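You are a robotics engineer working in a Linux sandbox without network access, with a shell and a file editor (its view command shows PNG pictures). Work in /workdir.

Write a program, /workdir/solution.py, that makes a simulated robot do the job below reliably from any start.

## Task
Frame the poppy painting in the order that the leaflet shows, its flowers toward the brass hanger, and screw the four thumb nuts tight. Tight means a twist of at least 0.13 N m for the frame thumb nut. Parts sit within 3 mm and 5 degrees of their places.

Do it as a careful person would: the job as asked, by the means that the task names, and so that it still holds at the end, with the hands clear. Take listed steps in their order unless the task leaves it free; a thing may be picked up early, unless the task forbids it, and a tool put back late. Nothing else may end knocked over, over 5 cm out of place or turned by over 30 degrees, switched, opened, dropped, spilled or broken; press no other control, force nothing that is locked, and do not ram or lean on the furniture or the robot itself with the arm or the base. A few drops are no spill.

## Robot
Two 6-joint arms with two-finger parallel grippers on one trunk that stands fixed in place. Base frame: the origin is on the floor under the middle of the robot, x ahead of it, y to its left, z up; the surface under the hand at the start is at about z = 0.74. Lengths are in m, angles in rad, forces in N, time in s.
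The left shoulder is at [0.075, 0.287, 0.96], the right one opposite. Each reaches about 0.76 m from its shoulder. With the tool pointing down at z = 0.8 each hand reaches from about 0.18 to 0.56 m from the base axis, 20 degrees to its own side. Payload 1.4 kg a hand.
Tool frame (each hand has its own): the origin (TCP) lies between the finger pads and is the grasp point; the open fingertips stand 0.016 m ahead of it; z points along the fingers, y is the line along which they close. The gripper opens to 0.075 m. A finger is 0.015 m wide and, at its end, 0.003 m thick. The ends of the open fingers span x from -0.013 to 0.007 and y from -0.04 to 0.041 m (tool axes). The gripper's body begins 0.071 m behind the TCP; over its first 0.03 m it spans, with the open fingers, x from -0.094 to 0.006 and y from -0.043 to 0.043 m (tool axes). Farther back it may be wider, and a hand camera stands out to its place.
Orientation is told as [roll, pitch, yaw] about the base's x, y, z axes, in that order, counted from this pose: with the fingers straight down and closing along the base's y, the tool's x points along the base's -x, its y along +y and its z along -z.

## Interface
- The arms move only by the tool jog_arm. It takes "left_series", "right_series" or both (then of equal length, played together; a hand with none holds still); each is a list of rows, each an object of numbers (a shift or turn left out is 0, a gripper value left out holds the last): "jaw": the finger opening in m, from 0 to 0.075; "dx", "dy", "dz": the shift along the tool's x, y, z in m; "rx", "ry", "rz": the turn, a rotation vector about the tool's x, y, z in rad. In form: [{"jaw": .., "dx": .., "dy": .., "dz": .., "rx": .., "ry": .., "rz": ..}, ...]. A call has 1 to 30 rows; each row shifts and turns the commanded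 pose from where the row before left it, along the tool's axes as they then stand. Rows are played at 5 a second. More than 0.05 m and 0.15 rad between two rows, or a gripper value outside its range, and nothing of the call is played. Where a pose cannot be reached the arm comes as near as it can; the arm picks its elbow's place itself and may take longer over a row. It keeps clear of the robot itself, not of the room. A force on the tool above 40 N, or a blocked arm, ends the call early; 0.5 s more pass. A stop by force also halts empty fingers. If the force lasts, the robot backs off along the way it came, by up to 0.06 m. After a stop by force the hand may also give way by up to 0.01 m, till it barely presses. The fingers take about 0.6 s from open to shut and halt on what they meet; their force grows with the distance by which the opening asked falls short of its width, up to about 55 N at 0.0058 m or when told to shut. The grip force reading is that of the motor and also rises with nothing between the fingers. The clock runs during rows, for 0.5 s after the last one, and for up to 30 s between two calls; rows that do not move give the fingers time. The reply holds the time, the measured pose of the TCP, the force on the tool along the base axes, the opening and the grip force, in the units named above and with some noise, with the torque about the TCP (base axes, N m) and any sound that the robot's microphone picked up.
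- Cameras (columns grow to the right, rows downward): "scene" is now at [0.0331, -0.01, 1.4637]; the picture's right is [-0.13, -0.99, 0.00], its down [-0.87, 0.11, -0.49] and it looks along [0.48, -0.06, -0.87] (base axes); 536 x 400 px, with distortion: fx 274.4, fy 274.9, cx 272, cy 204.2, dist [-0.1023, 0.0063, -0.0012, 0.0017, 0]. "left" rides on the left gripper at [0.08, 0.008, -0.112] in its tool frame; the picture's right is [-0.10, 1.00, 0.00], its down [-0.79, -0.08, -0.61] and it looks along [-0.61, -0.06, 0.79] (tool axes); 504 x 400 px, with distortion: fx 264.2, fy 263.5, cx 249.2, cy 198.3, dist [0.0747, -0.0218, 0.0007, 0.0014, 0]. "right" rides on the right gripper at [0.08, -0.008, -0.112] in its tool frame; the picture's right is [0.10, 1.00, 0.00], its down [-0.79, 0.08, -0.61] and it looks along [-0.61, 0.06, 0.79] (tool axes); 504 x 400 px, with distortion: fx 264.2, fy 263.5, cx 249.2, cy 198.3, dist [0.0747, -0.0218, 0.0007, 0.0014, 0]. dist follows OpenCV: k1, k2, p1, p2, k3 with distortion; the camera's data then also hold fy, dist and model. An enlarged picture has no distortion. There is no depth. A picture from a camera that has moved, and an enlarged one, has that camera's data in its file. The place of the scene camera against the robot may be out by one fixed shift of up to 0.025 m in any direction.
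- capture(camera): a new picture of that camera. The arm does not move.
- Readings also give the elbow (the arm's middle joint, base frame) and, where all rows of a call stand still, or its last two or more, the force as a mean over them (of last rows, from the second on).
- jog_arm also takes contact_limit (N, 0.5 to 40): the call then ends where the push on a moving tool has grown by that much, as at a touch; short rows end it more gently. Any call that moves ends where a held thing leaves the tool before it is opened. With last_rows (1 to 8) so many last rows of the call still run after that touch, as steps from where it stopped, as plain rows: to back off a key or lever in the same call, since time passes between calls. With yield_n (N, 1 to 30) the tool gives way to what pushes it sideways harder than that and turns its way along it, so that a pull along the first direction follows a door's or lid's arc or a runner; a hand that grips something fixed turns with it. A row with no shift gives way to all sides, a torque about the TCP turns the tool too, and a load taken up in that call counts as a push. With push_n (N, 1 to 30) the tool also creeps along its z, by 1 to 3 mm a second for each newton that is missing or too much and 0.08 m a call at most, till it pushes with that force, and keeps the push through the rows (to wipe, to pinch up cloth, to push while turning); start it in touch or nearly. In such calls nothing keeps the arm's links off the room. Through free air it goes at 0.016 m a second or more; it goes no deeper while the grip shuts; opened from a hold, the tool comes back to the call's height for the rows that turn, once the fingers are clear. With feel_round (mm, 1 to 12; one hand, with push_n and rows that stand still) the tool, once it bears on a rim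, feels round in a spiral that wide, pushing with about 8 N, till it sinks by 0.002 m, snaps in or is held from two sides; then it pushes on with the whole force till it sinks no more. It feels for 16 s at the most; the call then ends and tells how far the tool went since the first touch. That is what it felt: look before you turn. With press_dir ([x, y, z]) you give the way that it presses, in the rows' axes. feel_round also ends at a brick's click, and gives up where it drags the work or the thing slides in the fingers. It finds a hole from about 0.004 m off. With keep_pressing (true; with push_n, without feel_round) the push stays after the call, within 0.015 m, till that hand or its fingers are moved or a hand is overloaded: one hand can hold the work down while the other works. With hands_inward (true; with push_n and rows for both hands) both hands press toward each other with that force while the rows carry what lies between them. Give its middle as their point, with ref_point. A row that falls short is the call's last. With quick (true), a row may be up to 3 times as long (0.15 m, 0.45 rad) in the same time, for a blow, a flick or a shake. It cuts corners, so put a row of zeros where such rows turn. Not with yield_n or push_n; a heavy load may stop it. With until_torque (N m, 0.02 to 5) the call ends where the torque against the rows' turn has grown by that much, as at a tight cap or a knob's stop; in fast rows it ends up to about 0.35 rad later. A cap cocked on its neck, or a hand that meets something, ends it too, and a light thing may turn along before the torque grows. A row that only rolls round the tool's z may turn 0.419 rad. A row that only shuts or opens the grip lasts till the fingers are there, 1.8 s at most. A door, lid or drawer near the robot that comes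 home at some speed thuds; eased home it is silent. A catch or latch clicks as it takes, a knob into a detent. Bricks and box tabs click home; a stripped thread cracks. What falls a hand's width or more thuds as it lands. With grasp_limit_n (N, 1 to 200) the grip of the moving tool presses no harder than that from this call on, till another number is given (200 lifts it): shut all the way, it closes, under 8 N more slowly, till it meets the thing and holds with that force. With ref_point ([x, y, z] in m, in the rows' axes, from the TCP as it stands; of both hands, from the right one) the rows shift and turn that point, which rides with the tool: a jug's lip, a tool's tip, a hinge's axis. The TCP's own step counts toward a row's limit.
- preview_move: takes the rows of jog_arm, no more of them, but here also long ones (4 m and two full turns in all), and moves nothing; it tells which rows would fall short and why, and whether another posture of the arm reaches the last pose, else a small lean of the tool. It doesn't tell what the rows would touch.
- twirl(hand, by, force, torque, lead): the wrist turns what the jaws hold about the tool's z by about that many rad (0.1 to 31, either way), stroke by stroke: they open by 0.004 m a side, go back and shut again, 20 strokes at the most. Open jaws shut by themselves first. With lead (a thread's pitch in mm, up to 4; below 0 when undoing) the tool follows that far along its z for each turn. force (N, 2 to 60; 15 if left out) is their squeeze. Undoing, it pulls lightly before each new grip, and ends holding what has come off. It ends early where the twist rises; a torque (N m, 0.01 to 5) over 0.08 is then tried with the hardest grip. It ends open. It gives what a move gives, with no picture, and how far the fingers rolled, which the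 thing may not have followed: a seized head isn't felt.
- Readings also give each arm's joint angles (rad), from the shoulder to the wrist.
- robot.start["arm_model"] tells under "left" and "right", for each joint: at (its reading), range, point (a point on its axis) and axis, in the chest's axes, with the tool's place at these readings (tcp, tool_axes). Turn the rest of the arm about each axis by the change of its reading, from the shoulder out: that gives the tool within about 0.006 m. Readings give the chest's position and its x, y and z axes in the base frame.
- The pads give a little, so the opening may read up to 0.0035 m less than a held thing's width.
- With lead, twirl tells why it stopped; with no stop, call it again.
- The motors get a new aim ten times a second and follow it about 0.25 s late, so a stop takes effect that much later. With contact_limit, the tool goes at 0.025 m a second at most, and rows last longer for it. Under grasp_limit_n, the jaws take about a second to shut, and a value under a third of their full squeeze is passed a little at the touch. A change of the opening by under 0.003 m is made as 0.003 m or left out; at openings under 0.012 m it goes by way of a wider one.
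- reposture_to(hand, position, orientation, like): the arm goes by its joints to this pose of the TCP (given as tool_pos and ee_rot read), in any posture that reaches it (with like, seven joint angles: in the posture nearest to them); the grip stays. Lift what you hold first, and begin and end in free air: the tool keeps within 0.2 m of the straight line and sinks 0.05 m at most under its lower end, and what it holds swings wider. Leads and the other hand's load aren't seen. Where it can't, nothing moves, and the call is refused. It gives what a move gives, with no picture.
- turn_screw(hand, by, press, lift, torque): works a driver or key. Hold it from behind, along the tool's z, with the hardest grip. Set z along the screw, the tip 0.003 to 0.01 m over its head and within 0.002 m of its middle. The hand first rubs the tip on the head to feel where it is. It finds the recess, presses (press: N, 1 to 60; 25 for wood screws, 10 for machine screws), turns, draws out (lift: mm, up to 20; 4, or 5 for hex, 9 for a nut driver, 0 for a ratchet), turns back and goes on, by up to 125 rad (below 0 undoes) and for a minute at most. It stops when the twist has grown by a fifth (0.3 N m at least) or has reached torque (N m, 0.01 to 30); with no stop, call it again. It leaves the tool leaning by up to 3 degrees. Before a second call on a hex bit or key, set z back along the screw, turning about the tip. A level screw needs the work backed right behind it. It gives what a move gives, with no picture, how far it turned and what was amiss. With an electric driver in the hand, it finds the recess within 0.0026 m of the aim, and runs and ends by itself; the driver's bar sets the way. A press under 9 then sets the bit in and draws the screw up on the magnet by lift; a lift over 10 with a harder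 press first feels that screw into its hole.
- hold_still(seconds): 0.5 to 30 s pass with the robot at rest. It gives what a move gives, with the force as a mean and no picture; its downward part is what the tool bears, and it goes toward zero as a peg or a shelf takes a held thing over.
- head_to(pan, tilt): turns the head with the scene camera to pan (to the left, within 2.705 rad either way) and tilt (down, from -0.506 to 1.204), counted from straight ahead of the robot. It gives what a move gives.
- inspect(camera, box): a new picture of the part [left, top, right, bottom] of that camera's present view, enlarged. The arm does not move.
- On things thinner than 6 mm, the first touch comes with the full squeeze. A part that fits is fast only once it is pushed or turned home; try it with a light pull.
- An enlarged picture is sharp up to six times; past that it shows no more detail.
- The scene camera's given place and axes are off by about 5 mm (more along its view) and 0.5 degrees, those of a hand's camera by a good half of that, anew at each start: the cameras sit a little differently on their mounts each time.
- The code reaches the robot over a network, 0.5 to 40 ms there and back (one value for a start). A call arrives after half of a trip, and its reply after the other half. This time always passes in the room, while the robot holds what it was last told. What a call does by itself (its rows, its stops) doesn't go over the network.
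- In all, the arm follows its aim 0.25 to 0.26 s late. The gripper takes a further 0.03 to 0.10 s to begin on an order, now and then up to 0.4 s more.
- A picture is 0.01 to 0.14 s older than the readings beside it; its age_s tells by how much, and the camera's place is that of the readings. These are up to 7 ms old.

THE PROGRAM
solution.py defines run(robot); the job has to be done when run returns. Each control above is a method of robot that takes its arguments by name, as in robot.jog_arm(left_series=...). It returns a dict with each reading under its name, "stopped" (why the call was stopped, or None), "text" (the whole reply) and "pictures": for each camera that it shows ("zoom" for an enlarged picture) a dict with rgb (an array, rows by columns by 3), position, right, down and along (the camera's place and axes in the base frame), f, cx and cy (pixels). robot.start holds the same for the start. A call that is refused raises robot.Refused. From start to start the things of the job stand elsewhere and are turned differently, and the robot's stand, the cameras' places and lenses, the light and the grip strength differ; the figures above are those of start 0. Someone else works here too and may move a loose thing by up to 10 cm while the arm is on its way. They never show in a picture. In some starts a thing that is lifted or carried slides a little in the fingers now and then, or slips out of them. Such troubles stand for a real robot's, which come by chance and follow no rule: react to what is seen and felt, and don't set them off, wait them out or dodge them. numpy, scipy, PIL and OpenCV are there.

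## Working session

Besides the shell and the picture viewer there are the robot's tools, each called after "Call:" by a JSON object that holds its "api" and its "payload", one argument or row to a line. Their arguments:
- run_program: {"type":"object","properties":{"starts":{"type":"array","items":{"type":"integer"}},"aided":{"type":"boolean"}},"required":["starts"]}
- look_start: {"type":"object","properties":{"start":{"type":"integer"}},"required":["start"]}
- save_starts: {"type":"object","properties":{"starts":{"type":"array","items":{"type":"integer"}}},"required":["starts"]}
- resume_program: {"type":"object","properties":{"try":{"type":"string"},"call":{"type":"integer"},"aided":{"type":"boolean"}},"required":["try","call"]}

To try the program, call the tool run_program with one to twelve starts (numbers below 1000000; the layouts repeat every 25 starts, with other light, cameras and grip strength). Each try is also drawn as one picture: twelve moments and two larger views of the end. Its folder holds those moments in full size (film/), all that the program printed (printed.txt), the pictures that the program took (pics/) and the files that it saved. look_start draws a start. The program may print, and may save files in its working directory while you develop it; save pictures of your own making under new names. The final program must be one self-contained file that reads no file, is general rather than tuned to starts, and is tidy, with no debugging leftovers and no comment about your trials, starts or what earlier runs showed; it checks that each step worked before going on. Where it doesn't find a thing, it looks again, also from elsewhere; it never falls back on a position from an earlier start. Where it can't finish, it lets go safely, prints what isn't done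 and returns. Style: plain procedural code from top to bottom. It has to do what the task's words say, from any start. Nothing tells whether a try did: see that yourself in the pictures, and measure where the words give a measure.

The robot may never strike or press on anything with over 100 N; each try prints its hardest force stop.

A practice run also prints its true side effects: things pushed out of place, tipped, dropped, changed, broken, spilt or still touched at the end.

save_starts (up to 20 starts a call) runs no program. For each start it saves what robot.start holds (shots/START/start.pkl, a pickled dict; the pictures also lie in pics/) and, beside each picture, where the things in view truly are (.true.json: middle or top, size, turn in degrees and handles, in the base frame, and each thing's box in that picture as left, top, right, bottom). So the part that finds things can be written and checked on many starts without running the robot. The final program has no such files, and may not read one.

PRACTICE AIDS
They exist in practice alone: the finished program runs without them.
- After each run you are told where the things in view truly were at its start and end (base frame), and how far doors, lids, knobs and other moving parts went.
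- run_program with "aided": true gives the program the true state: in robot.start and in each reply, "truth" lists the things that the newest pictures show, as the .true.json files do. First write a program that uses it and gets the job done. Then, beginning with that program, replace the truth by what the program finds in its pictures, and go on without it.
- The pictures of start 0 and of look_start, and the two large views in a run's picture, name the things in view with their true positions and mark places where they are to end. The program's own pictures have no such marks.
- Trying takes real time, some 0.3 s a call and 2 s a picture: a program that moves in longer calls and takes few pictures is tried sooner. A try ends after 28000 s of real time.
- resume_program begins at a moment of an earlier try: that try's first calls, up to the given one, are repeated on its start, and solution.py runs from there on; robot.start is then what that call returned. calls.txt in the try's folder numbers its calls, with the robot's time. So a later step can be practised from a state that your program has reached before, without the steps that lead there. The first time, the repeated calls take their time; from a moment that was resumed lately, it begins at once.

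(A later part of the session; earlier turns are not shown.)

```bash
cd /workdir/dev && cat main.py && cat ctl.py
```

```text
# ---------------------------------------------------------------- the job

LOOKOUTS = np.array([(0.40, 0.2, 0, 0.2, 0), (0.42, 0.08, -0.9, 0.55, 0), (0.34, 0.12, 0.2, 0.1, -0.9),
                     (0.48, 0.2, 0.1, 0.6, 0.6)])


def calibrate(hand):
    """Learn where an arm truly is from four looks at the table."""
    arm, s, looks = W.arms[hand], SIDE[hand], []
    use(hand)
    for x, y, heading, lean, roll in LOOKOUTS + [0, 0, 0, 0.1, 0] * np.array(W.setbacks % 3):
        travel(hand, pose([x, s * y, 0.9], tool_axes(s * heading, lean, s * roll)), OPEN)
        set_jaw(hand, OPEN, 1)
        looks.append((capture(hand), arm.q.copy(), arm.slack))
    find_fingertips(hand, [look[0] for look in looks])
    blind = finger_mask(dict(arm.whole, T=arm.camera), np.eye(4), arm.jaw)
    for view, arm.q, arm.slack in looks:
        arm.fix = np.eye(4)
        locate(hand, dict(view, blind=blind), wide=0.09 if arm.notes else 0.16)
    trail('MODEL', hand, len(arm.notes), np.degrees(arm.model[:6]), arm.model[6:] * 1000)
    if len(arm.notes) < 2:
        raise Setback(f'the {hand} camera does not find the parts')


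def insist(step, *arguments):
    """Carry out a step. After a setback, look at the table anew and try again."""
    for attempt in range(5):
        try:
            if attempt:
                for hand in SIDE:
                    back_off(hand)
            if attempt and step is not survey:
                survey()
            return step(*arguments)
        except (Setback, W.robot.Refused) as trouble:
            print('Setback:', trouble)
            trail('SETBACK', trouble)
            mark(f'setback{W.setbacks}')
            W.setbacks += 1
    raise Setback('five tries in a row have failed')


def give_up(hand):
    try:
        put_back(hand)
        park(hand)
    except (Setback, W.robot.Refused) as trouble:
        print('Setback:', trouble)


def work():
    for name in LAYERS:
        if name not in W.laid:
            insist(stack, name)
    while len(W.tight) < 4:
        insist(survey)
        insist(fasten, 'right')
    for hand in SIDE:
        park(hand)


def run(robot):
    robot = Spy(robot)
    vars(W).update(robot=robot, arms={hand: new_arm(robot.start, hand) for hand in SIDE}, parts={}, room=[],
                   scene_fix=np.eye(4), last='right', touched=set(), laid=[], turned={}, tight=[], setbacks=0)
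    try:
        insist(survey)
        for hand in SIDE:
            insist(calibrate, hand)
        mark('ready')
        insist(place_back)
        mark('placed')
        work()
        print('The painting is framed and the four nuts are tight.')
    except Setback as trouble:
        for hand in SIDE:
            give_up(hand)
        print(f'Stopped: {trouble}. Not laid:', ', '.join(n for n in LAYERS if n not in W.laid) or 'nothing',
              f'- nuts not tight: {4 - len(W.tight)}.')
    trail('END', W.laid, W.tight, W.setbacks)

# ---------------------------------------------------------------- where the hands truly are
# The readings come from the motors. Each arm's joint offsets, sag and the shift of its base are learnt
# from what its camera sees of the parts.

W = SimpleNamespace()
PLAY = np.radians(0.2)
RUN_UP = np.array([0.022, 0.014, 0.018, 0.018, 0.018, 0.018])
MODEL_MEAN = np.r_[np.zeros(6), 0.002, 0.002, 0.003, 0.003, np.zeros(5), PLAY]
MODEL_SPREAD = np.r_[0.01, 0.02, 0.02, 0.05, 0.04, 0.05, 0.001, 0.002, 0.01, 0.01, 0.015, 0.015, 0.008, 0.005, 0.005, 0.001]
FINGERTIP = np.array([0.004, 0.0022, 0.0168])
OPEN = 0.075


class Setback(Exception):
    """A step did not work. It may be tried again after a new look at the table."""


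def new_arm(reply, hand):
    q, whole = np.delete(reply[hand + '_joint angles'], 2), view_of(reply['pictures'][hand])
    return SimpleNamespace(q=q, aim=q.copy(), goal=q.copy(), way=np.zeros(6), bias=np.zeros(6), slack=0.0, jaw=OPEN,
                           twist=0.0, model=MODEL_MEAN.copy(), notes=[], fix=np.eye(4), whole=whole,
                           camera=inv(read_pose(reply, hand)) @ whole['T'], load=None, taken=None, parked=False,
                           adrift=False)


def note_readings(reply):
    for hand, arm in W.arms.items():
        q = np.delete(reply[hand + '_joint angles'], 2)
        J = jacobian(hand, q) * np.array([1, 1, 1, 0.3, 0.3, 0.3])[:, None]
        miss = gap(forward(hand, q), read_pose(reply, hand)) * [1, 1, 1, 0.3, 0.3, 0.3]
        q = q + np.linalg.solve(J.T @ J + 0.003 * np.eye(6), J.T @ miss)
        arm.q, arm.jaw, arm.twist = q, reply[hand + '_gripper_width'], reply[hand + '_moment'][2]
    return reply


def weight_torques(hand, q):
    T, points, axes = chain(hand, q)
    weights = [((points[1] + points[2]) / 2, 12, 1), ((points[2] + points[3]) / 2, 10, 2), (points[4], 7, 3),
               (apply(T, [-0.03, 0, -0.1]), 7, 4)]
    torque = np.zeros(6)
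    for place, weight, last in weights:
        arms = place - points[:last + 1]
        torque[:last + 1] += weight * (arms[:, 0] * axes[:last + 1, 1] - arms[:, 1] * axes[:last + 1, 0])
    return torque


def joint_errors(hand, q, slack, model):
    return model[:6] + np.r_[model[15] * slack, model[6:10] * weight_torques(hand, q)[1:5], 0]


def lag(hand, q):
    """How far friction holds each sliding joint behind its aim."""
    return np.array([0.0045, 0.002 + 0.0012 * abs(weight_torques(hand, q)[1]), 0.0068, 0.0085, 0.0083, 0.0077])


def base_error(hand, model):
    return about(shoulder(hand), turn([model[13], model[14], 0]), model[10:13])


def modelled(hand, q, slack, model):
    return base_error(hand, model) @ forward(hand, q + joint_errors(hand, q, slack, model))


def tool(hand):
    """The best knowledge of the tool's true pose."""
    arm = W.arms[hand]
    return arm.fix @ modelled(hand, arm.q, arm.slack, arm.model)


def joints_for(hand, T, slack=0.0):
    """The readings at which the tool truly has this pose, and their margin to the limits."""
    arm = W.arms[hand]
    true, margin = inverse(hand, inv(arm.fix @ base_error(hand, arm.model)) @ T)
    q = true - joint_errors(hand, true - arm.model[:6], slack, arm.model)
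    return q, min(margin, (q - LIMITS[:, 0]).min(), (LIMITS[:, 1] - q).min(), 0.5 * (q[2] - FORE_BEND - 0.05))


def learn(hand, seen, covariance):
    """Take in a sighting of the tool's true pose, with its covariance about the TCP."""
    arm = W.arms[hand]
    floor = np.diag(np.array([0.0007] * 3 + [0.002] * 3) ** 2)
    note = (arm.q.copy(), arm.slack, seen, np.linalg.cholesky(np.linalg.inv(covariance + floor)).T)
    if len(arm.notes) < 24:
        arm.notes.append(note)

        def misses(x):
            model = MODEL_MEAN + x * MODEL_SPREAD
            return np.concatenate([x] + [w @ gap(modelled(hand, q, slack, model), T) for q, slack, T, w in arm.notes])

        fit = least_squares(misses, (arm.model - MODEL_MEAN) / MODEL_SPREAD, loss='soft_l1', f_scale=2.5, max_nfev=4)
        arm.model = MODEL_MEAN + fit.x * MODEL_SPREAD


# ---------------------------------------------------------------- looking with the hands

def finger_mask(view, T, jaw):
    """The part of a hand camera's picture that the gripper covers."""
    mask = np.zeros(view['rgb'].shape[:2], np.uint8)
    solids = [[[x, y, z] for x in (0.008, -0.09) for y in (-0.062, 0.062) for z in (-0.066, -0.1)]]
    for s in (1, -1):
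        slices = [(0.0185, -0.005, 0.004), (-0.01, -0.018, 0.0115), (-0.05, -0.05, 0.03), (-0.071, -0.085, 0.03)]
        rings = [[[x, s * (jaw / 2 + y), z] for x in (back, 0.006) for y in (-0.001, thick)] for z, back, thick in slices]
        solids += [a + b for a, b in zip(rings, rings[1:])]
    for solid in solids:
        corners = np.clip(project(view, apply(T, solid)), -4000, 4000)
        cv2.fillConvexPoly(mask, cv2.convexHull(corners.astype(np.int32)), 1)
    return cv2.dilate(mask, np.ones((3, 3))).astype(np.float32)


def hand_view(hand, picture):
    arm, T = W.arms[hand], tool(hand)
    view = dict(view_of(picture), T=T @ arm.camera)
    view['blind'] = finger_mask(view, T, arm.jaw)
    return view


def capture(hand):
    return hand_view(hand, W.robot.capture(camera=hand)['pictures'][hand])


def enlarge(camera, points, margin=0.0):
    """An enlarged picture of the part of a camera's view that holds the points."""
    view = W.scene if camera == 'scene' else dict(W.arms[camera].whole, T=tool(camera) @ W.arms[camera].camera)
    uv, size = project(view, np.atleast_2d(points)), np.array(view['rgb'].shape[1::-1])
    low, high = np.clip(uv.min(0), 0, size), np.clip(uv.max(0), 0, size)
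    half = size * np.clip(((high - low) / size).max() * (0.5 + margin), 1 / 12, 0.5)
    middle = np.clip((low + high) / 2, half, size - half)
    sides = [int(a) for a in np.r_[middle - half, middle + half]]
    picture = W.robot.inspect(camera=camera, box=sides)['pictures']['zoom']
    return dict(view_of(picture), T=view['T']) if camera == 'scene' else hand_view(camera, picture)


def find_fingertips(hand, views):
    """Correct the camera's place on the hand by where the open fingertips stand in its pictures."""
    arm = W.arms[hand]
    view = dict(views[0], T=arm.camera, rgb=np.max([v['rgb'] for v in views], 0))
    across, along = np.meshgrid(np.arange(0.024, 0.056, 0.0002), np.arange(0.034, -0.014, -0.0002))
    rows, misses = [0.07 * np.eye(3)], [np.zeros(3)]
    for s in (1, -1):
        plane = np.stack([np.full_like(across, FINGERTIP[0]), s * across, along], -1)
        light = sample(view['rgb'], project(view, plane))[..., 0] ** GAMMA
        dark = np.percentile(light, 4)
        labels = cv2.connectedComponents((light < dark + 0.12 * (np.median(light) - dark)).astype(np.uint8))[1]
        core = labels == np.bincount(labels[-1][labels[-1] > 0], minlength=1).argmax()
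        ground = cv2.dilate(light, np.ones((17, 17)))
        finger = core | (cv2.dilate(core.astype(np.uint8), np.ones((11, 11))) > 0) & (light < (dark + ground) / 2)
        top = np.nonzero(finger.any(1))[0].min()
        seen = np.array([FINGERTIP[0], s * across[top:top + 12][finger[top:top + 12]].mean(), along[top, 0]])
        ray = (seen - arm.camera[:3, 3]) / norm(seen - arm.camera[:3, 3])
        rows.append(np.eye(3) - np.outer(ray, ray))
        misses.append(rows[-1] @ (FINGERTIP * [1, s, 1] + [0, s * arm.jaw / 2, 0] - seen))
    rows, misses = np.vstack(rows), np.concatenate(misses)
    shift = np.linalg.lstsq(rows, misses, rcond=None)[0]
    trail('tips', hand, shift * 1000, norm(rows @ shift - misses) * 1000)
    if norm(rows @ shift - misses) > 0.0016:
        raise Setback(f'the {hand} camera does not show its fingertips clearly')
    arm.camera = shifted(arm.camera, shift)


def scenery(but=()):
    return [thing for name, thing in W.parts.items() if name not in but]


def held():
    return [arm.load[0] for arm in W.arms.values() if arm.load]


def carry_loads():
    for hand, arm in W.arms.items():
        if arm.load:
            W.parts[arm.load[0]]['T'] = tool(hand) @ arm.load[1]


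def locate(hand, view, names=None, wide=0.0):
    """Find the hand's true pose from the named parts in its picture. wide is the angle by which it may be out.

    Returns the share of their outline that shows, or 0. A wide look at all parts also teaches the arm's model.
    """
    arm, study, rough = W.arms[hand], wide and not names, wide > 0.05
    carry_loads()
    names = [n for n in names or W.parts if n not in held() and W.parts[n]['kind'] != 'rest']
    movers, others, T = [W.parts[n] for n in names], scenery(names), tool(hand)

    def seen_from(T):
        if arm.load:
            W.parts[arm.load[0]]['T'] = T @ arm.load[1]
        return dict(view, T=T @ arm.camera)

    if wide:
        turns = [(0, 1)] * 3 + [(wide, 0.013), (wide, 0.013), (wide * 0.8, 0.03)]
        T = inv(best_motion(seen_from(T), movers, others, T @ arm.camera, turns, 3)) @ T
        spread, reaches = ((0.02, 0.05), (14, 10, 6)) if rough else ((0.0035, 0.008), (10, 6))
        T = inv(align([seen_from(T)], movers, others, T[:3, 3], np.repeat(spread, 3), reaches)[0]) @ T
    spread = np.repeat([0.003, 0.02 if rough else 0.006], 3)
    motion, share, count, covariance = align([seen_from(T)], movers, others, T[:3, 3], spread, (7, 4, 3, 2))
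    T = inv(motion) @ T
    seen = share > 0.5 and count > (100 if study else 30) or share > 0.62 and count > 15 and not wide
    seen &= rough or norm(gap(tool(hand), T)[:3]) < 0.016 and norm(gap(tool(hand), T)[3:]) < 0.045
    trail('locate', hand, share=share, count=count, off=gap(tool(hand), T) * 1000, views=[seen_from(T)], things=(movers, others))
    if seen:
        if study:
            learn(hand, T, covariance)
        arm.fix = T @ inv(modelled(hand, arm.q, arm.slack, arm.model))
    carry_loads()
    return share * seen


# ---------------------------------------------------------------- moving

def row_between(A, B):
    D = inv(A) @ B
    return dict(zip(('dx', 'dy', 'dz', 'rx', 'ry', 'rz'), np.r_[D[:3, 3], turn_of(D[:3, :3])].tolist()))


def play(hand, aims, jaw=None, **options):
    """Send the arm through joint aims, one row each. Returns why it was stopped, or None."""
    arm = W.arms[hand]
    for first in range(0, len(aims), 30):
        chunk = [arm.aim] + list(aims[first:first + 30])
        poses = [forward(hand, q) for q in chunk]
        rows = [row_between(a, b) for a, b in zip(poses, poses[1:])]
        if jaw is not None:
            for row, width in zip(rows, np.broadcast_to(jaw, len(aims))[first:]):
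                row['jaw'] = float(width)
        reply = note_readings(W.robot.jog_arm(**{hand + '_series': rows}, **options))
        arm.aim, arm.parked = chunk[-1], False
        stop = reply['stopped'] or ('out of reach' if 'out of reach' in reply['text'] else '')
        if stop:
            trail('stopped', hand, why=reply['stopped'] or [line for line in reply['text'].splitlines() if 'out of reach' in line])
            arm.aim, arm.goal, arm.way, arm.bias, arm.adrift = arm.q.copy(), arm.q.copy(), np.zeros(6), np.zeros(6), True
            break
    carry_loads()
    if arm.load and 'left the tool' in stop:
        name, arm.load = arm.load[0], None
        raise Setback(f'the {name} slipped out of the fingers')
    return stop


def renew_aim(hand):
    """After a stop, make sure from which pose the robot counts the next rows. For free air only."""
    arm = W.arms[hand]
    T = forward(hand, arm.aim)
    try:
        note_readings(W.robot.reposture_to(hand=hand, position=T[:3, 3].tolist(), like=np.insert(arm.aim, 2, 0).tolist(),
                                           orientation=Rotation.from_matrix(T[:3, :3] @ DOWN).as_euler('xyz').tolist()))
        arm.adrift = False
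    except W.robot.Refused as reason:
        print('The aim could not be renewed:', reason)


def follow(hand, path, jaw=None, **options):
    """Lead the joints along a path of readings, each aimed ahead by what its friction holds it back."""
    arm = W.arms[hand]
    aims, mark = [], arm.goal.copy()
    longest = np.array([0.045, 0.135]) * (2.9 if options.get('quick') else 1)
    for q in path:
        moving = (q - mark) * arm.way > 0
        moving |= np.abs(q - mark) > 0.003
        arm.way, mark = np.where(moving, np.sign(q - mark), arm.way), np.where(moving, q, mark)
        aim, last = mark + arm.bias + lag(hand, mark) * arm.way, aims[-1] if aims else arm.aim
        step = gap(forward(hand, last), forward(hand, aim))
        count = int((norm(step.reshape(2, 3), axis=1) / longest).max()) + 1
        aims += [last + (aim - last) * (k + 1) / count for k in range(count)]
    arm.goal, arm.slack = mark, -arm.way[0]
    if np.ndim(jaw):
        jaw = np.interp(np.linspace(0, 1, len(aims)), np.linspace(0, 1, len(jaw)), jaw)
    return play(hand, aims, jaw, **options)


def take_up_miss(hand, share=1.0):
    """In free air, what the joints fell short by is added to their later aims."""
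    arm = W.arms[hand]
    arm.bias = np.clip(arm.bias + share * (arm.goal - arm.q), -0.04, 0.04)
    arm.goal = arm.aim - arm.bias - lag(hand, arm.goal) * arm.way


def intended(hand):
    arm = W.arms[hand]
    return arm.fix @ modelled(hand, arm.goal, arm.slack, arm.model)


def through(hand, poses, jaw=None, **options):
    """Move the tool through true poses, one row each."""
    arm = W.arms[hand]
    path, slack, last = [], arm.slack, arm.goal
    for T in poses:
        q = joints_for(hand, T, slack)[0]
        if abs(q[0] - last[0]) > 0.003:
            slack, last = -np.sign(q[0] - last[0]), q
            q = joints_for(hand, T, slack)[0]
        path.append(q)
    return follow(hand, path, jaw, **options)


def steps(A, B, step):
    d = gap(A, B)
    count = int(max(norm(d[:3]) / step, norm(d[3:]) / (4 * step))) + 1
    return [blend(A, B, (k + 1) / count) for k in range(count)]


def line(hand, T, step=0.02, jaw=None, **options):
    """Move the tool straight to a true pose."""
    return through(hand, steps(intended(hand), T, step), jaw, **options)


def miss_of(hand, T, point=(0, 0, 0)):
    now = tool(hand)
    return np.r_[apply(T, point) - apply(now, point), gap(now, T)[3:]]


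def settle(hand, goal, back, near_enough, look=None, tries=5):
    """Come to goal() from the side of back, look, and come again with a better aim until near_enough().

    Every joint arrives sliding, and the same way each time, which makes the arrival repeatable.
    """
    arm = W.arms[hand]
    stroke = joints_for(hand, goal())[0] - joints_for(hand, shifted(goal(), back))[0]
    way = np.where(np.abs(stroke) > 0.002, np.sign(stroke), np.where(arm.way < 0, -1.0, 1.0))
    run_up = np.maximum(RUN_UP - np.abs(stroke), 0) * way
    q = joints_for(hand, goal(), -way[0])[0]
    for attempt in range(tries):
        path = [q - s * stroke for s in (0.5, 1.0) if attempt]
        path += [q - stroke - s * run_up for s in (1.0, 1.0, 0.6, 0.3, 0.0)]
        count = 4 + int(norm(back) / 0.008)
        if follow(hand, path + [q - stroke * (1 - (k + 1) / count) ** 1.4 for k in range(count)]):
            return False
        if look:
            look()
        done = near_enough()
        if done:
            break
        q = q + (0.6 if attempt else 1.0) * (joints_for(hand, goal(), -way[0])[0] - arm.q)
    take_up_miss(hand)
    return done


def set_jaw(hand, width, rows=2, **options):
    return play(hand, [W.arms[hand].aim] * rows, width, **options)
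```

```bash
cd /workdir/dev && cat plan.py && cat act.py
```

```text
# ---------------------------------------------------------------- what the hands can reach

TIP = 0.0168
FINGER = np.array([[-0.046, -0.093, 0.025], [-0.033, -0.053, 0.019], [-0.0135, -0.033, 0.011], [0.005, -0.016, 0.006],
                   [TIP, -0.005, 0.0035]])
LAYERS = ['painting', 'red', 'cream', 'gilt', 'pane', 'frame']
SEAT = {'painting': 0.008, 'red': 0.011, 'cream': 0.014, 'gilt': 0.017, 'pane': 0.020, 'frame': WALL_H}
OVERLAP, PINCH_JAW = 0.012, 0.026
DIPS, TILTS = np.radians([28, 33, 38, 44, 50]), np.radians([14, 18, 22, 27, 33])
DIP_COSTS = np.array([0, 0.03, 0.07, 0.3, 0.8])
RELEASES = np.array(list(itertools.product(DIPS[2:], (0.008, 0.013))))
STAND = dict(part('box', pose()), blocks=np.array([block(-0.3, 0.158, -0.43, 0.43, 0.7, 0.9, 'unsure')] + [
    block(-0.3, 0.135, s * 0.24, s * 0.36, 0.9, 1.05, 'unsure') for s in (1, -1)]))


def hand_points(jaw):
    """Points on the surface of the fingers, the gripper's body, its camera and the wrist, in tool axes."""
    points = []
    for z in np.r_[np.arange(TIP, -0.01, -0.005), -0.016, -0.024, -0.033, -0.046]:
        back, thick = (np.interp(z, FINGER[:, 0], FINGER[:, k]) for k in (1, 2))
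        points += itertools.product(np.linspace(back, 0.006, 2 + int(-back / 0.012)),
                                    [s * (jaw / 2 + y) for s in (1, -1) for y in (0, thick)], [z])
    half = max(0.045, 0.032 + jaw / 2)
    points += itertools.product(np.linspace(-0.094, 0.008, 6), np.linspace(-half, half, 3), (-0.055, -0.072, -0.09))
    points += itertools.product((0.066, 0.094), (-0.022, 0, 0.022), (-0.104, -0.132))
    points += [(-0.044 + 0.033 * np.cos(a), 0.033 * np.sin(a), z) for a in np.arange(8) * np.pi / 4
               for z in (-0.12, -0.15, -0.18, -0.21)]
    return np.array(points)


def solids(thing):
    """Low and high corners of boxes that enclose a part."""
    if thing['kind'] == 'pane':
        return np.array([[-SHEET_X, -SHEET_Y, 0, SHEET_X, SHEET_Y, THICK['pane']]])
    rods = [[x - r, y - r, z0, x + r, y + r, z1 + 0.002] for x, y, r, z0, z1, _ in thing['rods']]
    return np.array(list(thing['blocks'][:, :6]) + rods)


def distance(X, things, far=0.02):
    """How far points are from the nearest of the things, up to a limit."""
    flat_X = X.reshape(-1, 3)
    d = np.full(len(flat_X), far)
    for thing in things:
        boxes = solids(thing)
        low, high = boxes[:, :3].min(0), boxes[:, 3:].max(0)
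        corners = apply(thing['T'], list(itertools.product(*zip(low, high))))
        near = np.nonzero(flat_X[:, 2] < corners[:, 2].max() + far)[0]
        near = near[((flat_X[near, :2] > corners.min(0)[:2] - far) & (flat_X[near, :2] < corners.max(0)[:2] + far)).all(1)]
        P = apply(inv(thing['T']), flat_X[near])
        for b in boxes:
            outside = np.maximum(b[:3] - P, P - b[3:])
            d[near] = np.minimum(d[near], norm(np.maximum(outside, 0), axis=1) + np.minimum(outside.max(1), 0))
    return d.reshape(X.shape[:-1])


def clearance(poses, jaw, things):
    """The room round the hand at each pose. The farther a point is from the fingertips, the more it needs."""
    points = hand_points(jaw)
    X = apply_each(poses, points)
    above_table = np.where(points[:, 2] > 0.004, 0.002, 0) + X[..., 2] - TABLE
    return (np.minimum(distance(X, things), above_table) - 0.025 * (TIP - points[:, 2])).min(-1)


def ease(hand, stages):
    """How well candidates can be carried out, from 1 (easily) down to 0 and below (not at all).

    Each stage holds the candidates' tool poses, the jaws' opening and the things to keep clear of.
    """
    score = np.ones(np.broadcast_shapes(*[poses.shape[:-2] for poses, _, _ in stages]))
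    model, readings = W.arms[hand].model, []
    for poses, _, _ in stages:
        q, margin = inverse(hand, inv(base_error(hand, model)) @ poses)
        q = np.broadcast_to(q - model[:6], score.shape + (6,))
        margin = np.minimum(margin, np.minimum(q - LIMITS[:, 0], LIMITS[:, 1] - q).min(-1))
        score = np.minimum(score, (margin - 0.06) / 0.25)
        readings.append(q)
    for q, (poses, jaw, things) in zip(readings, stages):
        poses = np.broadcast_to(poses, score.shape + (4, 4))
        near = (score > 0) & (poses[..., 0, 3] < 0.4)
        room = distance(apply_each(forward(hand, q[near]), hand_points(jaw)), [STAND], 0.03).min(-1)
        score[near] = np.minimum(score[near], (room - 0.003) / 0.027)
        if things is not None:
            score[score > 0] = np.minimum(score[score > 0], clearance(poses[score > 0], jaw, things) / 0.002)
    return score


def edge_frame(side, half_x=SHEET_X, half_y=SHEET_Y):
    """The middle of one of a part's four lower edges, with x pointing inward."""
    return pose(R=rz(side * np.pi / 2)) @ pose([-(half_x, half_y)[side % 2], 0, 0])


def half_length(side):
    return (SHEET_X, SHEET_Y)[side % 2]


def border_grips(kind):
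    """Ways to take a part by its border from above: tool poses in the part's axes, with width and awkwardness."""
    grips = []
    size, spots, low = (FRAME_X, FRAME_Y), (0.0, -0.007, 0.007), 0.002
    if kind == 'back':
        widths, spots, low = (WALL_W, WALL_W), (-0.036, 0.036), 0.011
    elif kind == 'frame':
        widths, spots = (FRAME_X - WINDOW_X, FRAME_Y - WINDOW_Y), (0.0, -0.025, 0.025)
    else:
        widths, size, low = BORDER[kind], (SHEET_X, SHEET_Y), -0.0025
    for side, way, lean, spot in itertools.product(range(4), (1, -1), np.radians([-20, -5, 10, 20, 30, 38, 45]), spots):
        R, width = tool_axes(way * np.pi / 2, lean), widths[side % 2]
        tips = np.array([[x, 0, TIP] for x in (-0.005, 0.006)]) @ R.T
        G = pose([width / 2, spot - tips[:, 1].mean(), low - tips[:, 2].min()], R)
        grips.append(SimpleNamespace(T=edge_frame(side, *size) @ G, side=side, width=width,
                                     cost=0.3 * abs(lean - 0.2) + 3 * abs(spot) + 0.03 * (side % 2 == 0)))
    return grips


def tipped(side, tilt, roll=0.0):
    """A sheet raised at one side, and rolled, about a corner of its opposite edge."""
    corner = edge_frame(side) @ pose([2 * half_length(side), -np.sign(roll) * half_length(side + 1), 0])
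    return corner @ pose(R=spin(0, roll) @ spin(1, tilt)) @ inv(corner)


def under_edge(grip, dip, jaw, tilt=0.0):
    """An open pinch, turned down by dip, whose lower finger bears the edge of a sheet that is tipped by tilt."""
    edge = edge_frame(grip.side)
    raised = (tipped(grip.side, tilt) @ edge)[:3, 3] - edge[:3, 3]
    return shifted(edge @ pose(R=spin(1, dip)) @ pose([0, 0, max(jaw / 2 - grip.G[2, 3], 0)]) @ grip.G, raised)


def scoop(grip, dip, back=0.0):
    """The open pinch with its lower fingertip just over the table, under the edge of a sheet on its rest."""
    T = under_edge(grip, dip, PINCH_JAW)
    low = apply(T, hand_points(PINCH_JAW)[:8])[:, 2].min()
    return shifted(T, UP * min(0.0015 - REST_H - low, 0) - back * edge_frame(grip.side)[:3, 0])


def letting_go(kind, side, high):
    """The tilt at which a sheet's edge, and the fingertip under it, is so high over the wall."""
    return np.arcsin((WALL_H + high - SEAT[kind]) / (2 * half_length(side)))


@functools.lru_cache
def pinch_grips(kind):
    """Ways to take a sheet by its faces. G is the tool's pose in the axes of the edge that is held.

    With each go the poses, in the sheet's axes, to scoop it up, to carry it tipped and to let go of it.
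    """
    grips = []
    for side, top, slant, spot in itertools.product(range(4), (1, -1), np.arange(-4, 5) * 0.2, np.arange(-2, 3) * 0.0125):
        R = rz(slant) @ np.array([[0, 0, 1], [top, 0, 0], [0, top, 0]])
        G = pose([OVERLAP, spot, THICK[kind] / 2] - TIP * R[:, 2], R)
        grip = SimpleNamespace(T=edge_frame(side) @ G, G=G, side=side, cost=0.4 * abs(slant) + 8 * abs(spot))
        grip.scoops = [scoop(grip, dip) for dip in DIPS]
        grip.carries = [tipped(side, tilt) @ grip.T for tilt in TILTS]
        grip.releases = [under_edge(grip, dip, 0.02, letting_go(kind, side, high)) for dip, high in RELEASES]
        grips.append(grip)
    return grips


def best_of(score, choices, cost):
    best = (score - cost).argmax(1)
    return score[np.arange(len(score)), best], choices[best]


def pinch_picks(hand, grips, T, things):
    """For each grip, the ease of picking a sheet up, the dip to scoop with and the tilt to close at."""
    low, high = T @ np.array([g.scoops for g in grips]), T @ np.array([g.carries for g in grips])
    out = shifted(low, -0.018 * (T @ np.array([edge_frame(g.side) for g in grips]))[:, None, :3, 0])
    a, dips = best_of(ease(hand, [(low, PINCH_JAW, things), (out, PINCH_JAW, things), (shifted(out, 0.04 * UP), 0, None)]),
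                      DIPS, DIP_COSTS)
    b, tilts = best_of(ease(hand, [(high, 0.006, things), (shifted(high, 0.04 * UP), 0, None)]), TILTS, 0.4 * TILTS)
    return np.minimum(a, b), dips, tilts


def pinch_places(hand, grips, seat, things):
    """For each grip, the ease of laying a sheet in, the tilt to come in at, and the dip and height to let go with."""
    low, high = seat @ np.array([g.releases for g in grips]), seat @ np.array([g.carries for g in grips])
    a, ends = best_of(ease(hand, [(low, 0.02, things), (low @ pose([0, 0, -0.025]), 0, None)]), RELEASES,
                      0.4 * np.abs(RELEASES[:, 0] - 0.78) + 40 * RELEASES[:, 1])
    b, tilts = best_of(ease(hand, [(shifted(high, -0.003 * UP), 0.013, things), (shifted(high, 0.04 * UP), 0, None)]),
                       TILTS, 0.4 * TILTS)
    return np.minimum(a, b), tilts, *ends.T


def border_places(hand, grips, T, things):
    """For each grip, the ease of having the open fingers round the border of a part at a pose."""
    score = np.zeros(len(grips))
    for width in {g.width for g in grips}:
        some = np.array([g.width == width for g in grips])
        G = T @ np.array([g.T for g in grips])[some]
        score[some] = ease(hand, [(G, width + 0.009, things), (shifted(G, 0.05 * UP), 0, None)])
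    return (score,)


def border_picks(hand, grips, T, things):
    """The same for picking up, where the fingertips may also come to stand on what the part lies on."""
    free, standing = (border_places(hand, grips, shifted(T, up * UP), things)[0] for up in (0, 0.004))
    return (np.maximum(free, 0.5 * standing),)


def pushes(side, spot, start):
    """Shut fingers in a gap of the wall, start outside the pocket: tool poses in the back's axes, and their awkwardness."""
    z = np.arange(TIP, -0.006, -0.001)
    back, thick = (np.interp(z, FINGER[:, 0], FINGER[:, k]) for k in (1, 2))
    tips = np.vstack([np.column_stack([x + 0 * z, s * thick, z]) for x in (back, 0.006) for s in (1, -1)])
    poses, costs = [], []
    for heading, lean in itertools.product(np.arange(24) * np.pi / 12, (0.0, 0.2, 0.4, 0.6, 0.75)):
        R = tool_axes(heading, lean)
        X = tips @ R.T
        height = X[:, 2] - X[:, 2].min()
        lead = X[height < 0.006][X[height < 0.006, 0].argmax()]
        poses.append(pose([-start - lead[0], spot - X[height < 0.006, 1].mean(), WALL_H - 0.004 - X[:, 2].min()], R))
        costs.append(100 * (lead[0] - X[height < 0.002, 0].max()) + 0.2 * abs(lean - 0.3))
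    return edge_frame(side) @ np.array(poses), np.array(costs)


# ---------------------------------------------------------------- going about

PARK = {'left': pose([0.21, 0.35, 1.0], tool_axes(0.3, 0.25)), 'right': pose([0.19, -0.47, 1.0], tool_axes(-0.9, 0.25))}


def obstacles(but=()):
    return scenery(but) + W.room


def corners_of(name):
    boxes = solids(W.parts[name])
    return np.array(list(itertools.product(*zip(boxes[:, :3].min(0), boxes[:, 3:].max(0)))))


def place_of(name):
    return W.parts[name]['T'][:3, 3]


def bearing(hand, point):
    return np.arctan2(*(point - shoulder(hand))[1::-1])


def reach_to(hand, points):
    return norm((points - shoulder(hand))[..., :2], axis=-1)


def way_to(hand, T):
    """A swing by the joints to a pose, raised on the way as far as hand and load need to pass over things."""
    arm = W.arms[hand]
    start, end = arm.goal, joints_for(hand, T)[0]
    rough = [forward(hand, start + (end - start) * s) for s in np.linspace(0, 1, 9)]
    length = sum(max(norm(gap(a, b)[:3]), 0.33 * norm(gap(a, b)[3:])) for a, b in zip(rough, rough[1:]))
    share = np.linspace(0, 1, int(length / (0.025 if arm.load else 0.035)) + 4)
    eased = 0.5 * share + 0.5 * share ** 2 * (3 - 2 * share)
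    poses = np.array([modelled(hand, start + (end - start) * s, 0, arm.model) for s in eased])
    points = hand_points(arm.jaw)
    things = obstacles(arm.load[:1] if arm.load else ()) + [dict(STAND, T=shifted(base_error(hand, arm.model), [0.01, 0, 0]))]
    if arm.load:
        low, high = corners_of(arm.load[0])[[0, -1]]
        spread = np.stack(np.meshgrid(*[np.linspace(a, b, n) for a, b, n in zip(low, high, (11, 9, 2))]), -1)
        points = np.vstack([points, apply(arm.load[1], spread.reshape(-1, 3))])
    X = apply_each(poses, points)
    lifts = np.arange(0, 0.16, 0.015)
    room = np.array([np.minimum(distance(X + lift * UP, things), X[..., 2] + lift - TABLE - 0.015).min(1) for lift in lifts])
    wanted = np.minimum(0.018, np.interp(share, [0, 0.25, 0.75, 1], [room[0, 0], 0.018, 0.018, room[0, -1]]))
    lift = lifts[np.minimum(room - wanted + 0.001, 0).argmax(0)]
    lift = np.array([(lift - 0.015 * np.abs(np.arange(len(lift)) - k)).max() for k in range(len(lift))])
    path = [joints_for(hand, shifted(P, up * UP))[0] for P, up in zip(poses, lift)]
    path += [joints_for(hand, shifted(T, up * UP))[0] for up in np.arange(lift[-1] - 0.015, -0.001, -0.015)]
    trail('travel', hand, T[:3, 3] * 1000, lift=lift.max(), room=(room - wanted).max(0).min(), margin=joints_for(hand, T)[1])
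    return path


def travel(hand, T, jaw=None):
    arm = W.arms[hand]
    arm.fix = np.eye(4)
    for _ in range(2):
        if arm.adrift:
            renew_aim(hand)
        stop = follow(hand, way_to(hand, T), jaw)
        if stop != 'out of reach':
            break
    if stop:
        raise Setback(f'the {hand} arm was stopped on its way')
    take_up_miss(hand, 0.6)


def rise(hand, height, step=0.012):
    line(hand, shifted(intended(hand), height * UP), step)


def park(hand, aside=0.0):
    """Take a hand out of the scene camera's way. One that holds something only turns aside."""
    arm, T = W.arms[hand], tool(hand)
    if arm.load:
        angle = (0.45 if hand == 'left' else -0.6) * abs(aside) - 0.6 * (hand == 'right') - bearing(hand, T[:3, 3])
        travel(hand, about(shoulder(hand), rz(angle), max(0.86 - T[2, 3], 0) * UP) @ T)
    elif aside or not arm.parked:
        travel(hand, about(shoulder(hand), rz(SIDE[hand] * aside)) @ PARK[hand], OPEN)
        arm.parked = not aside


def use(hand):
    park('left' if hand == 'right' else 'right')
    W.last = hand


def located(hand, view):
    """A hand's picture, with the camera where it is now known to be."""
    return dict(view, T=tool(hand) @ W.arms[hand].camera)


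def fit_part(name, T, views, spread, reaches, pivot=(0, 0, 0)):
    """Lay a part's outline on the pictures, from a pose. spread holds how far it may move along and about its own axes."""
    axes = np.kron(np.eye(2), T[:3, :3])
    covariance = axes @ np.diag(np.maximum(spread, 1e-5) ** 2) @ axes.T
    motion, share, count, _ = align(views, [dict(W.parts[name], T=T)], scenery([name]), apply(T, pivot), covariance, reaches)
    return SimpleNamespace(T=motion @ T, share=share, count=count)


def support(fit):
    return fit.share * fit.count


def accept(name, fit, views):
    """Take a fit for a part's pose if enough of the outline was found. Returns that share, or 0."""
    trail('refit', name, gap(W.parts[name]['T'], fit.T) * 1000, share=fit.share, count=fit.count, views=views, things=([dict(W.parts[name], T=fit.T)], scenery([name])))
    if fit.share < 0.4 or fit.count < 20:
        return 0.0
    W.parts[name]['T'] = fit.T
    return fit.share


def refit(name, views, spread, reaches=(8, 5, 3, 2), pivot=(0, 0, 0)):
    return accept(name, fit_part(name, W.parts[name]['T'], views, spread, reaches, pivot), views)


def seek(name, view, axes, spans, blur=3):
    """The pose of a part that fits a picture best, out of six ranges along and about the axes of a pose."""
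    return best_motion(view, [W.parts[name]], scenery([name]), axes, spans, blur) @ W.parts[name]['T']


def sight(hand, name):
    """Look with a hand's camera, and make the hand's pose agree with a part's."""
    view = capture(hand)
    locate(hand, view, [name])
    return located(hand, view)


def first_sight(hand, name):
    """After a journey, find the hand's pose among all parts and make sure that this one is still there."""
    arm, thing, view = W.arms[hand], W.parts[name], capture(hand)
    before, spread = (arm.fix, thing['T']), [0.005, 0.005, 0, 0, 0, 0.04]
    if not locate(hand, view, wide=0.04):
        locate(hand, view)
    refit(name, [located(hand, view)], spread, (12, 8, 5, 3))
    share = locate(hand, view, [name])
    if share < 0.75:
        first, (arm.fix, thing['T']) = (arm.fix, thing['T']), before
        carry_loads()
        shown = outline(located(hand, view), [thing], scenery([name]))[0]
        axes = pose(shown.mean(0) if len(shown) else place_of(name), thing['T'][:3, :3])
        thing['T'] = seek(name, located(hand, view), axes, [(0.024, 0.003)] * 2 + [(0, 1)] * 3 + [(0.19, 0.03)])
        refit(name, [located(hand, view)], spread, (10, 6, 4, 3), apply(inv(thing['T']), axes[:3, 3]))
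        if locate(hand, view, [name]) < max(share + 0.05, 0.6):
            arm.fix, thing['T'] = first
            carry_loads()
            if not share:
                raise Setback(f'the {name} is not where it was')
        else:
            trail('SOUGHT', name, gap(before[1], thing['T']) * 1000)
    return located(hand, view)


def hold(hand, name):
    W.arms[hand].load = (name, inv(tool(hand)) @ W.parts[name]['T'])


def grasp(hand, width, force):
    """Shut the fingers on something of this width."""
    arm = W.arms[hand]
    set_jaw(hand, 0.0, 6, grasp_limit_n=force)
    arm.taken = tool(hand)
    trail('jaw', arm.jaw, width, _T['last'][hand + '_grip_force'])
    if not -0.004 < arm.jaw - width < 0.003:
        raise Setback('the fingers did not close on the part')


def grip_border(hand, name, T, width, force):
    """Come down over a border, to the tool pose T in the part's axes, and take hold of it."""
    def over(height=0.014):
        return shifted(W.parts[name]['T'] @ T, height * UP)

    use(hand)
    travel(hand, over(0.045), width + 0.01)
    first_sight(hand, name)
    settle(hand, over, 0.02 * UP, lambda: norm(miss_of(hand, over())[:2]) < 0.002, lambda: sight(hand, name), 3)
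    W.touched.add(name)
    line(hand, over(0), 0.004)
    trail('at grip', miss_of(hand, over(0)) * 1000)
    grasp(hand, width, force)
    hold(hand, name)


def back_off(hand):
    """Open an empty hand a little and take it up, away from whatever it touches."""
    arm = W.arms[hand]
    if arm.load and arm.load[0] == 'back':
        arm.load = None
    if not arm.load and tool(hand)[2, 3] < 0.84:
        set_jaw(hand, min(max(arm.jaw + 0.012, PINCH_JAW), OPEN), 3)
        line(hand, intended(hand) @ pose([0, 0, -0.025]), 0.005)
    if tool(hand)[2, 3] < 0.84:
        rise(hand, 0.85 - tool(hand)[2, 3])


def put_back(hand):
    """Put what a hand holds down where it was taken."""
    arm = W.arms[hand]
    back_off(hand)
    if arm.load:
        travel(hand, shifted(arm.taken, 0.04 * UP))
        line(hand, arm.taken, 0.005)
        arm.load = None
        back_off(hand)
```

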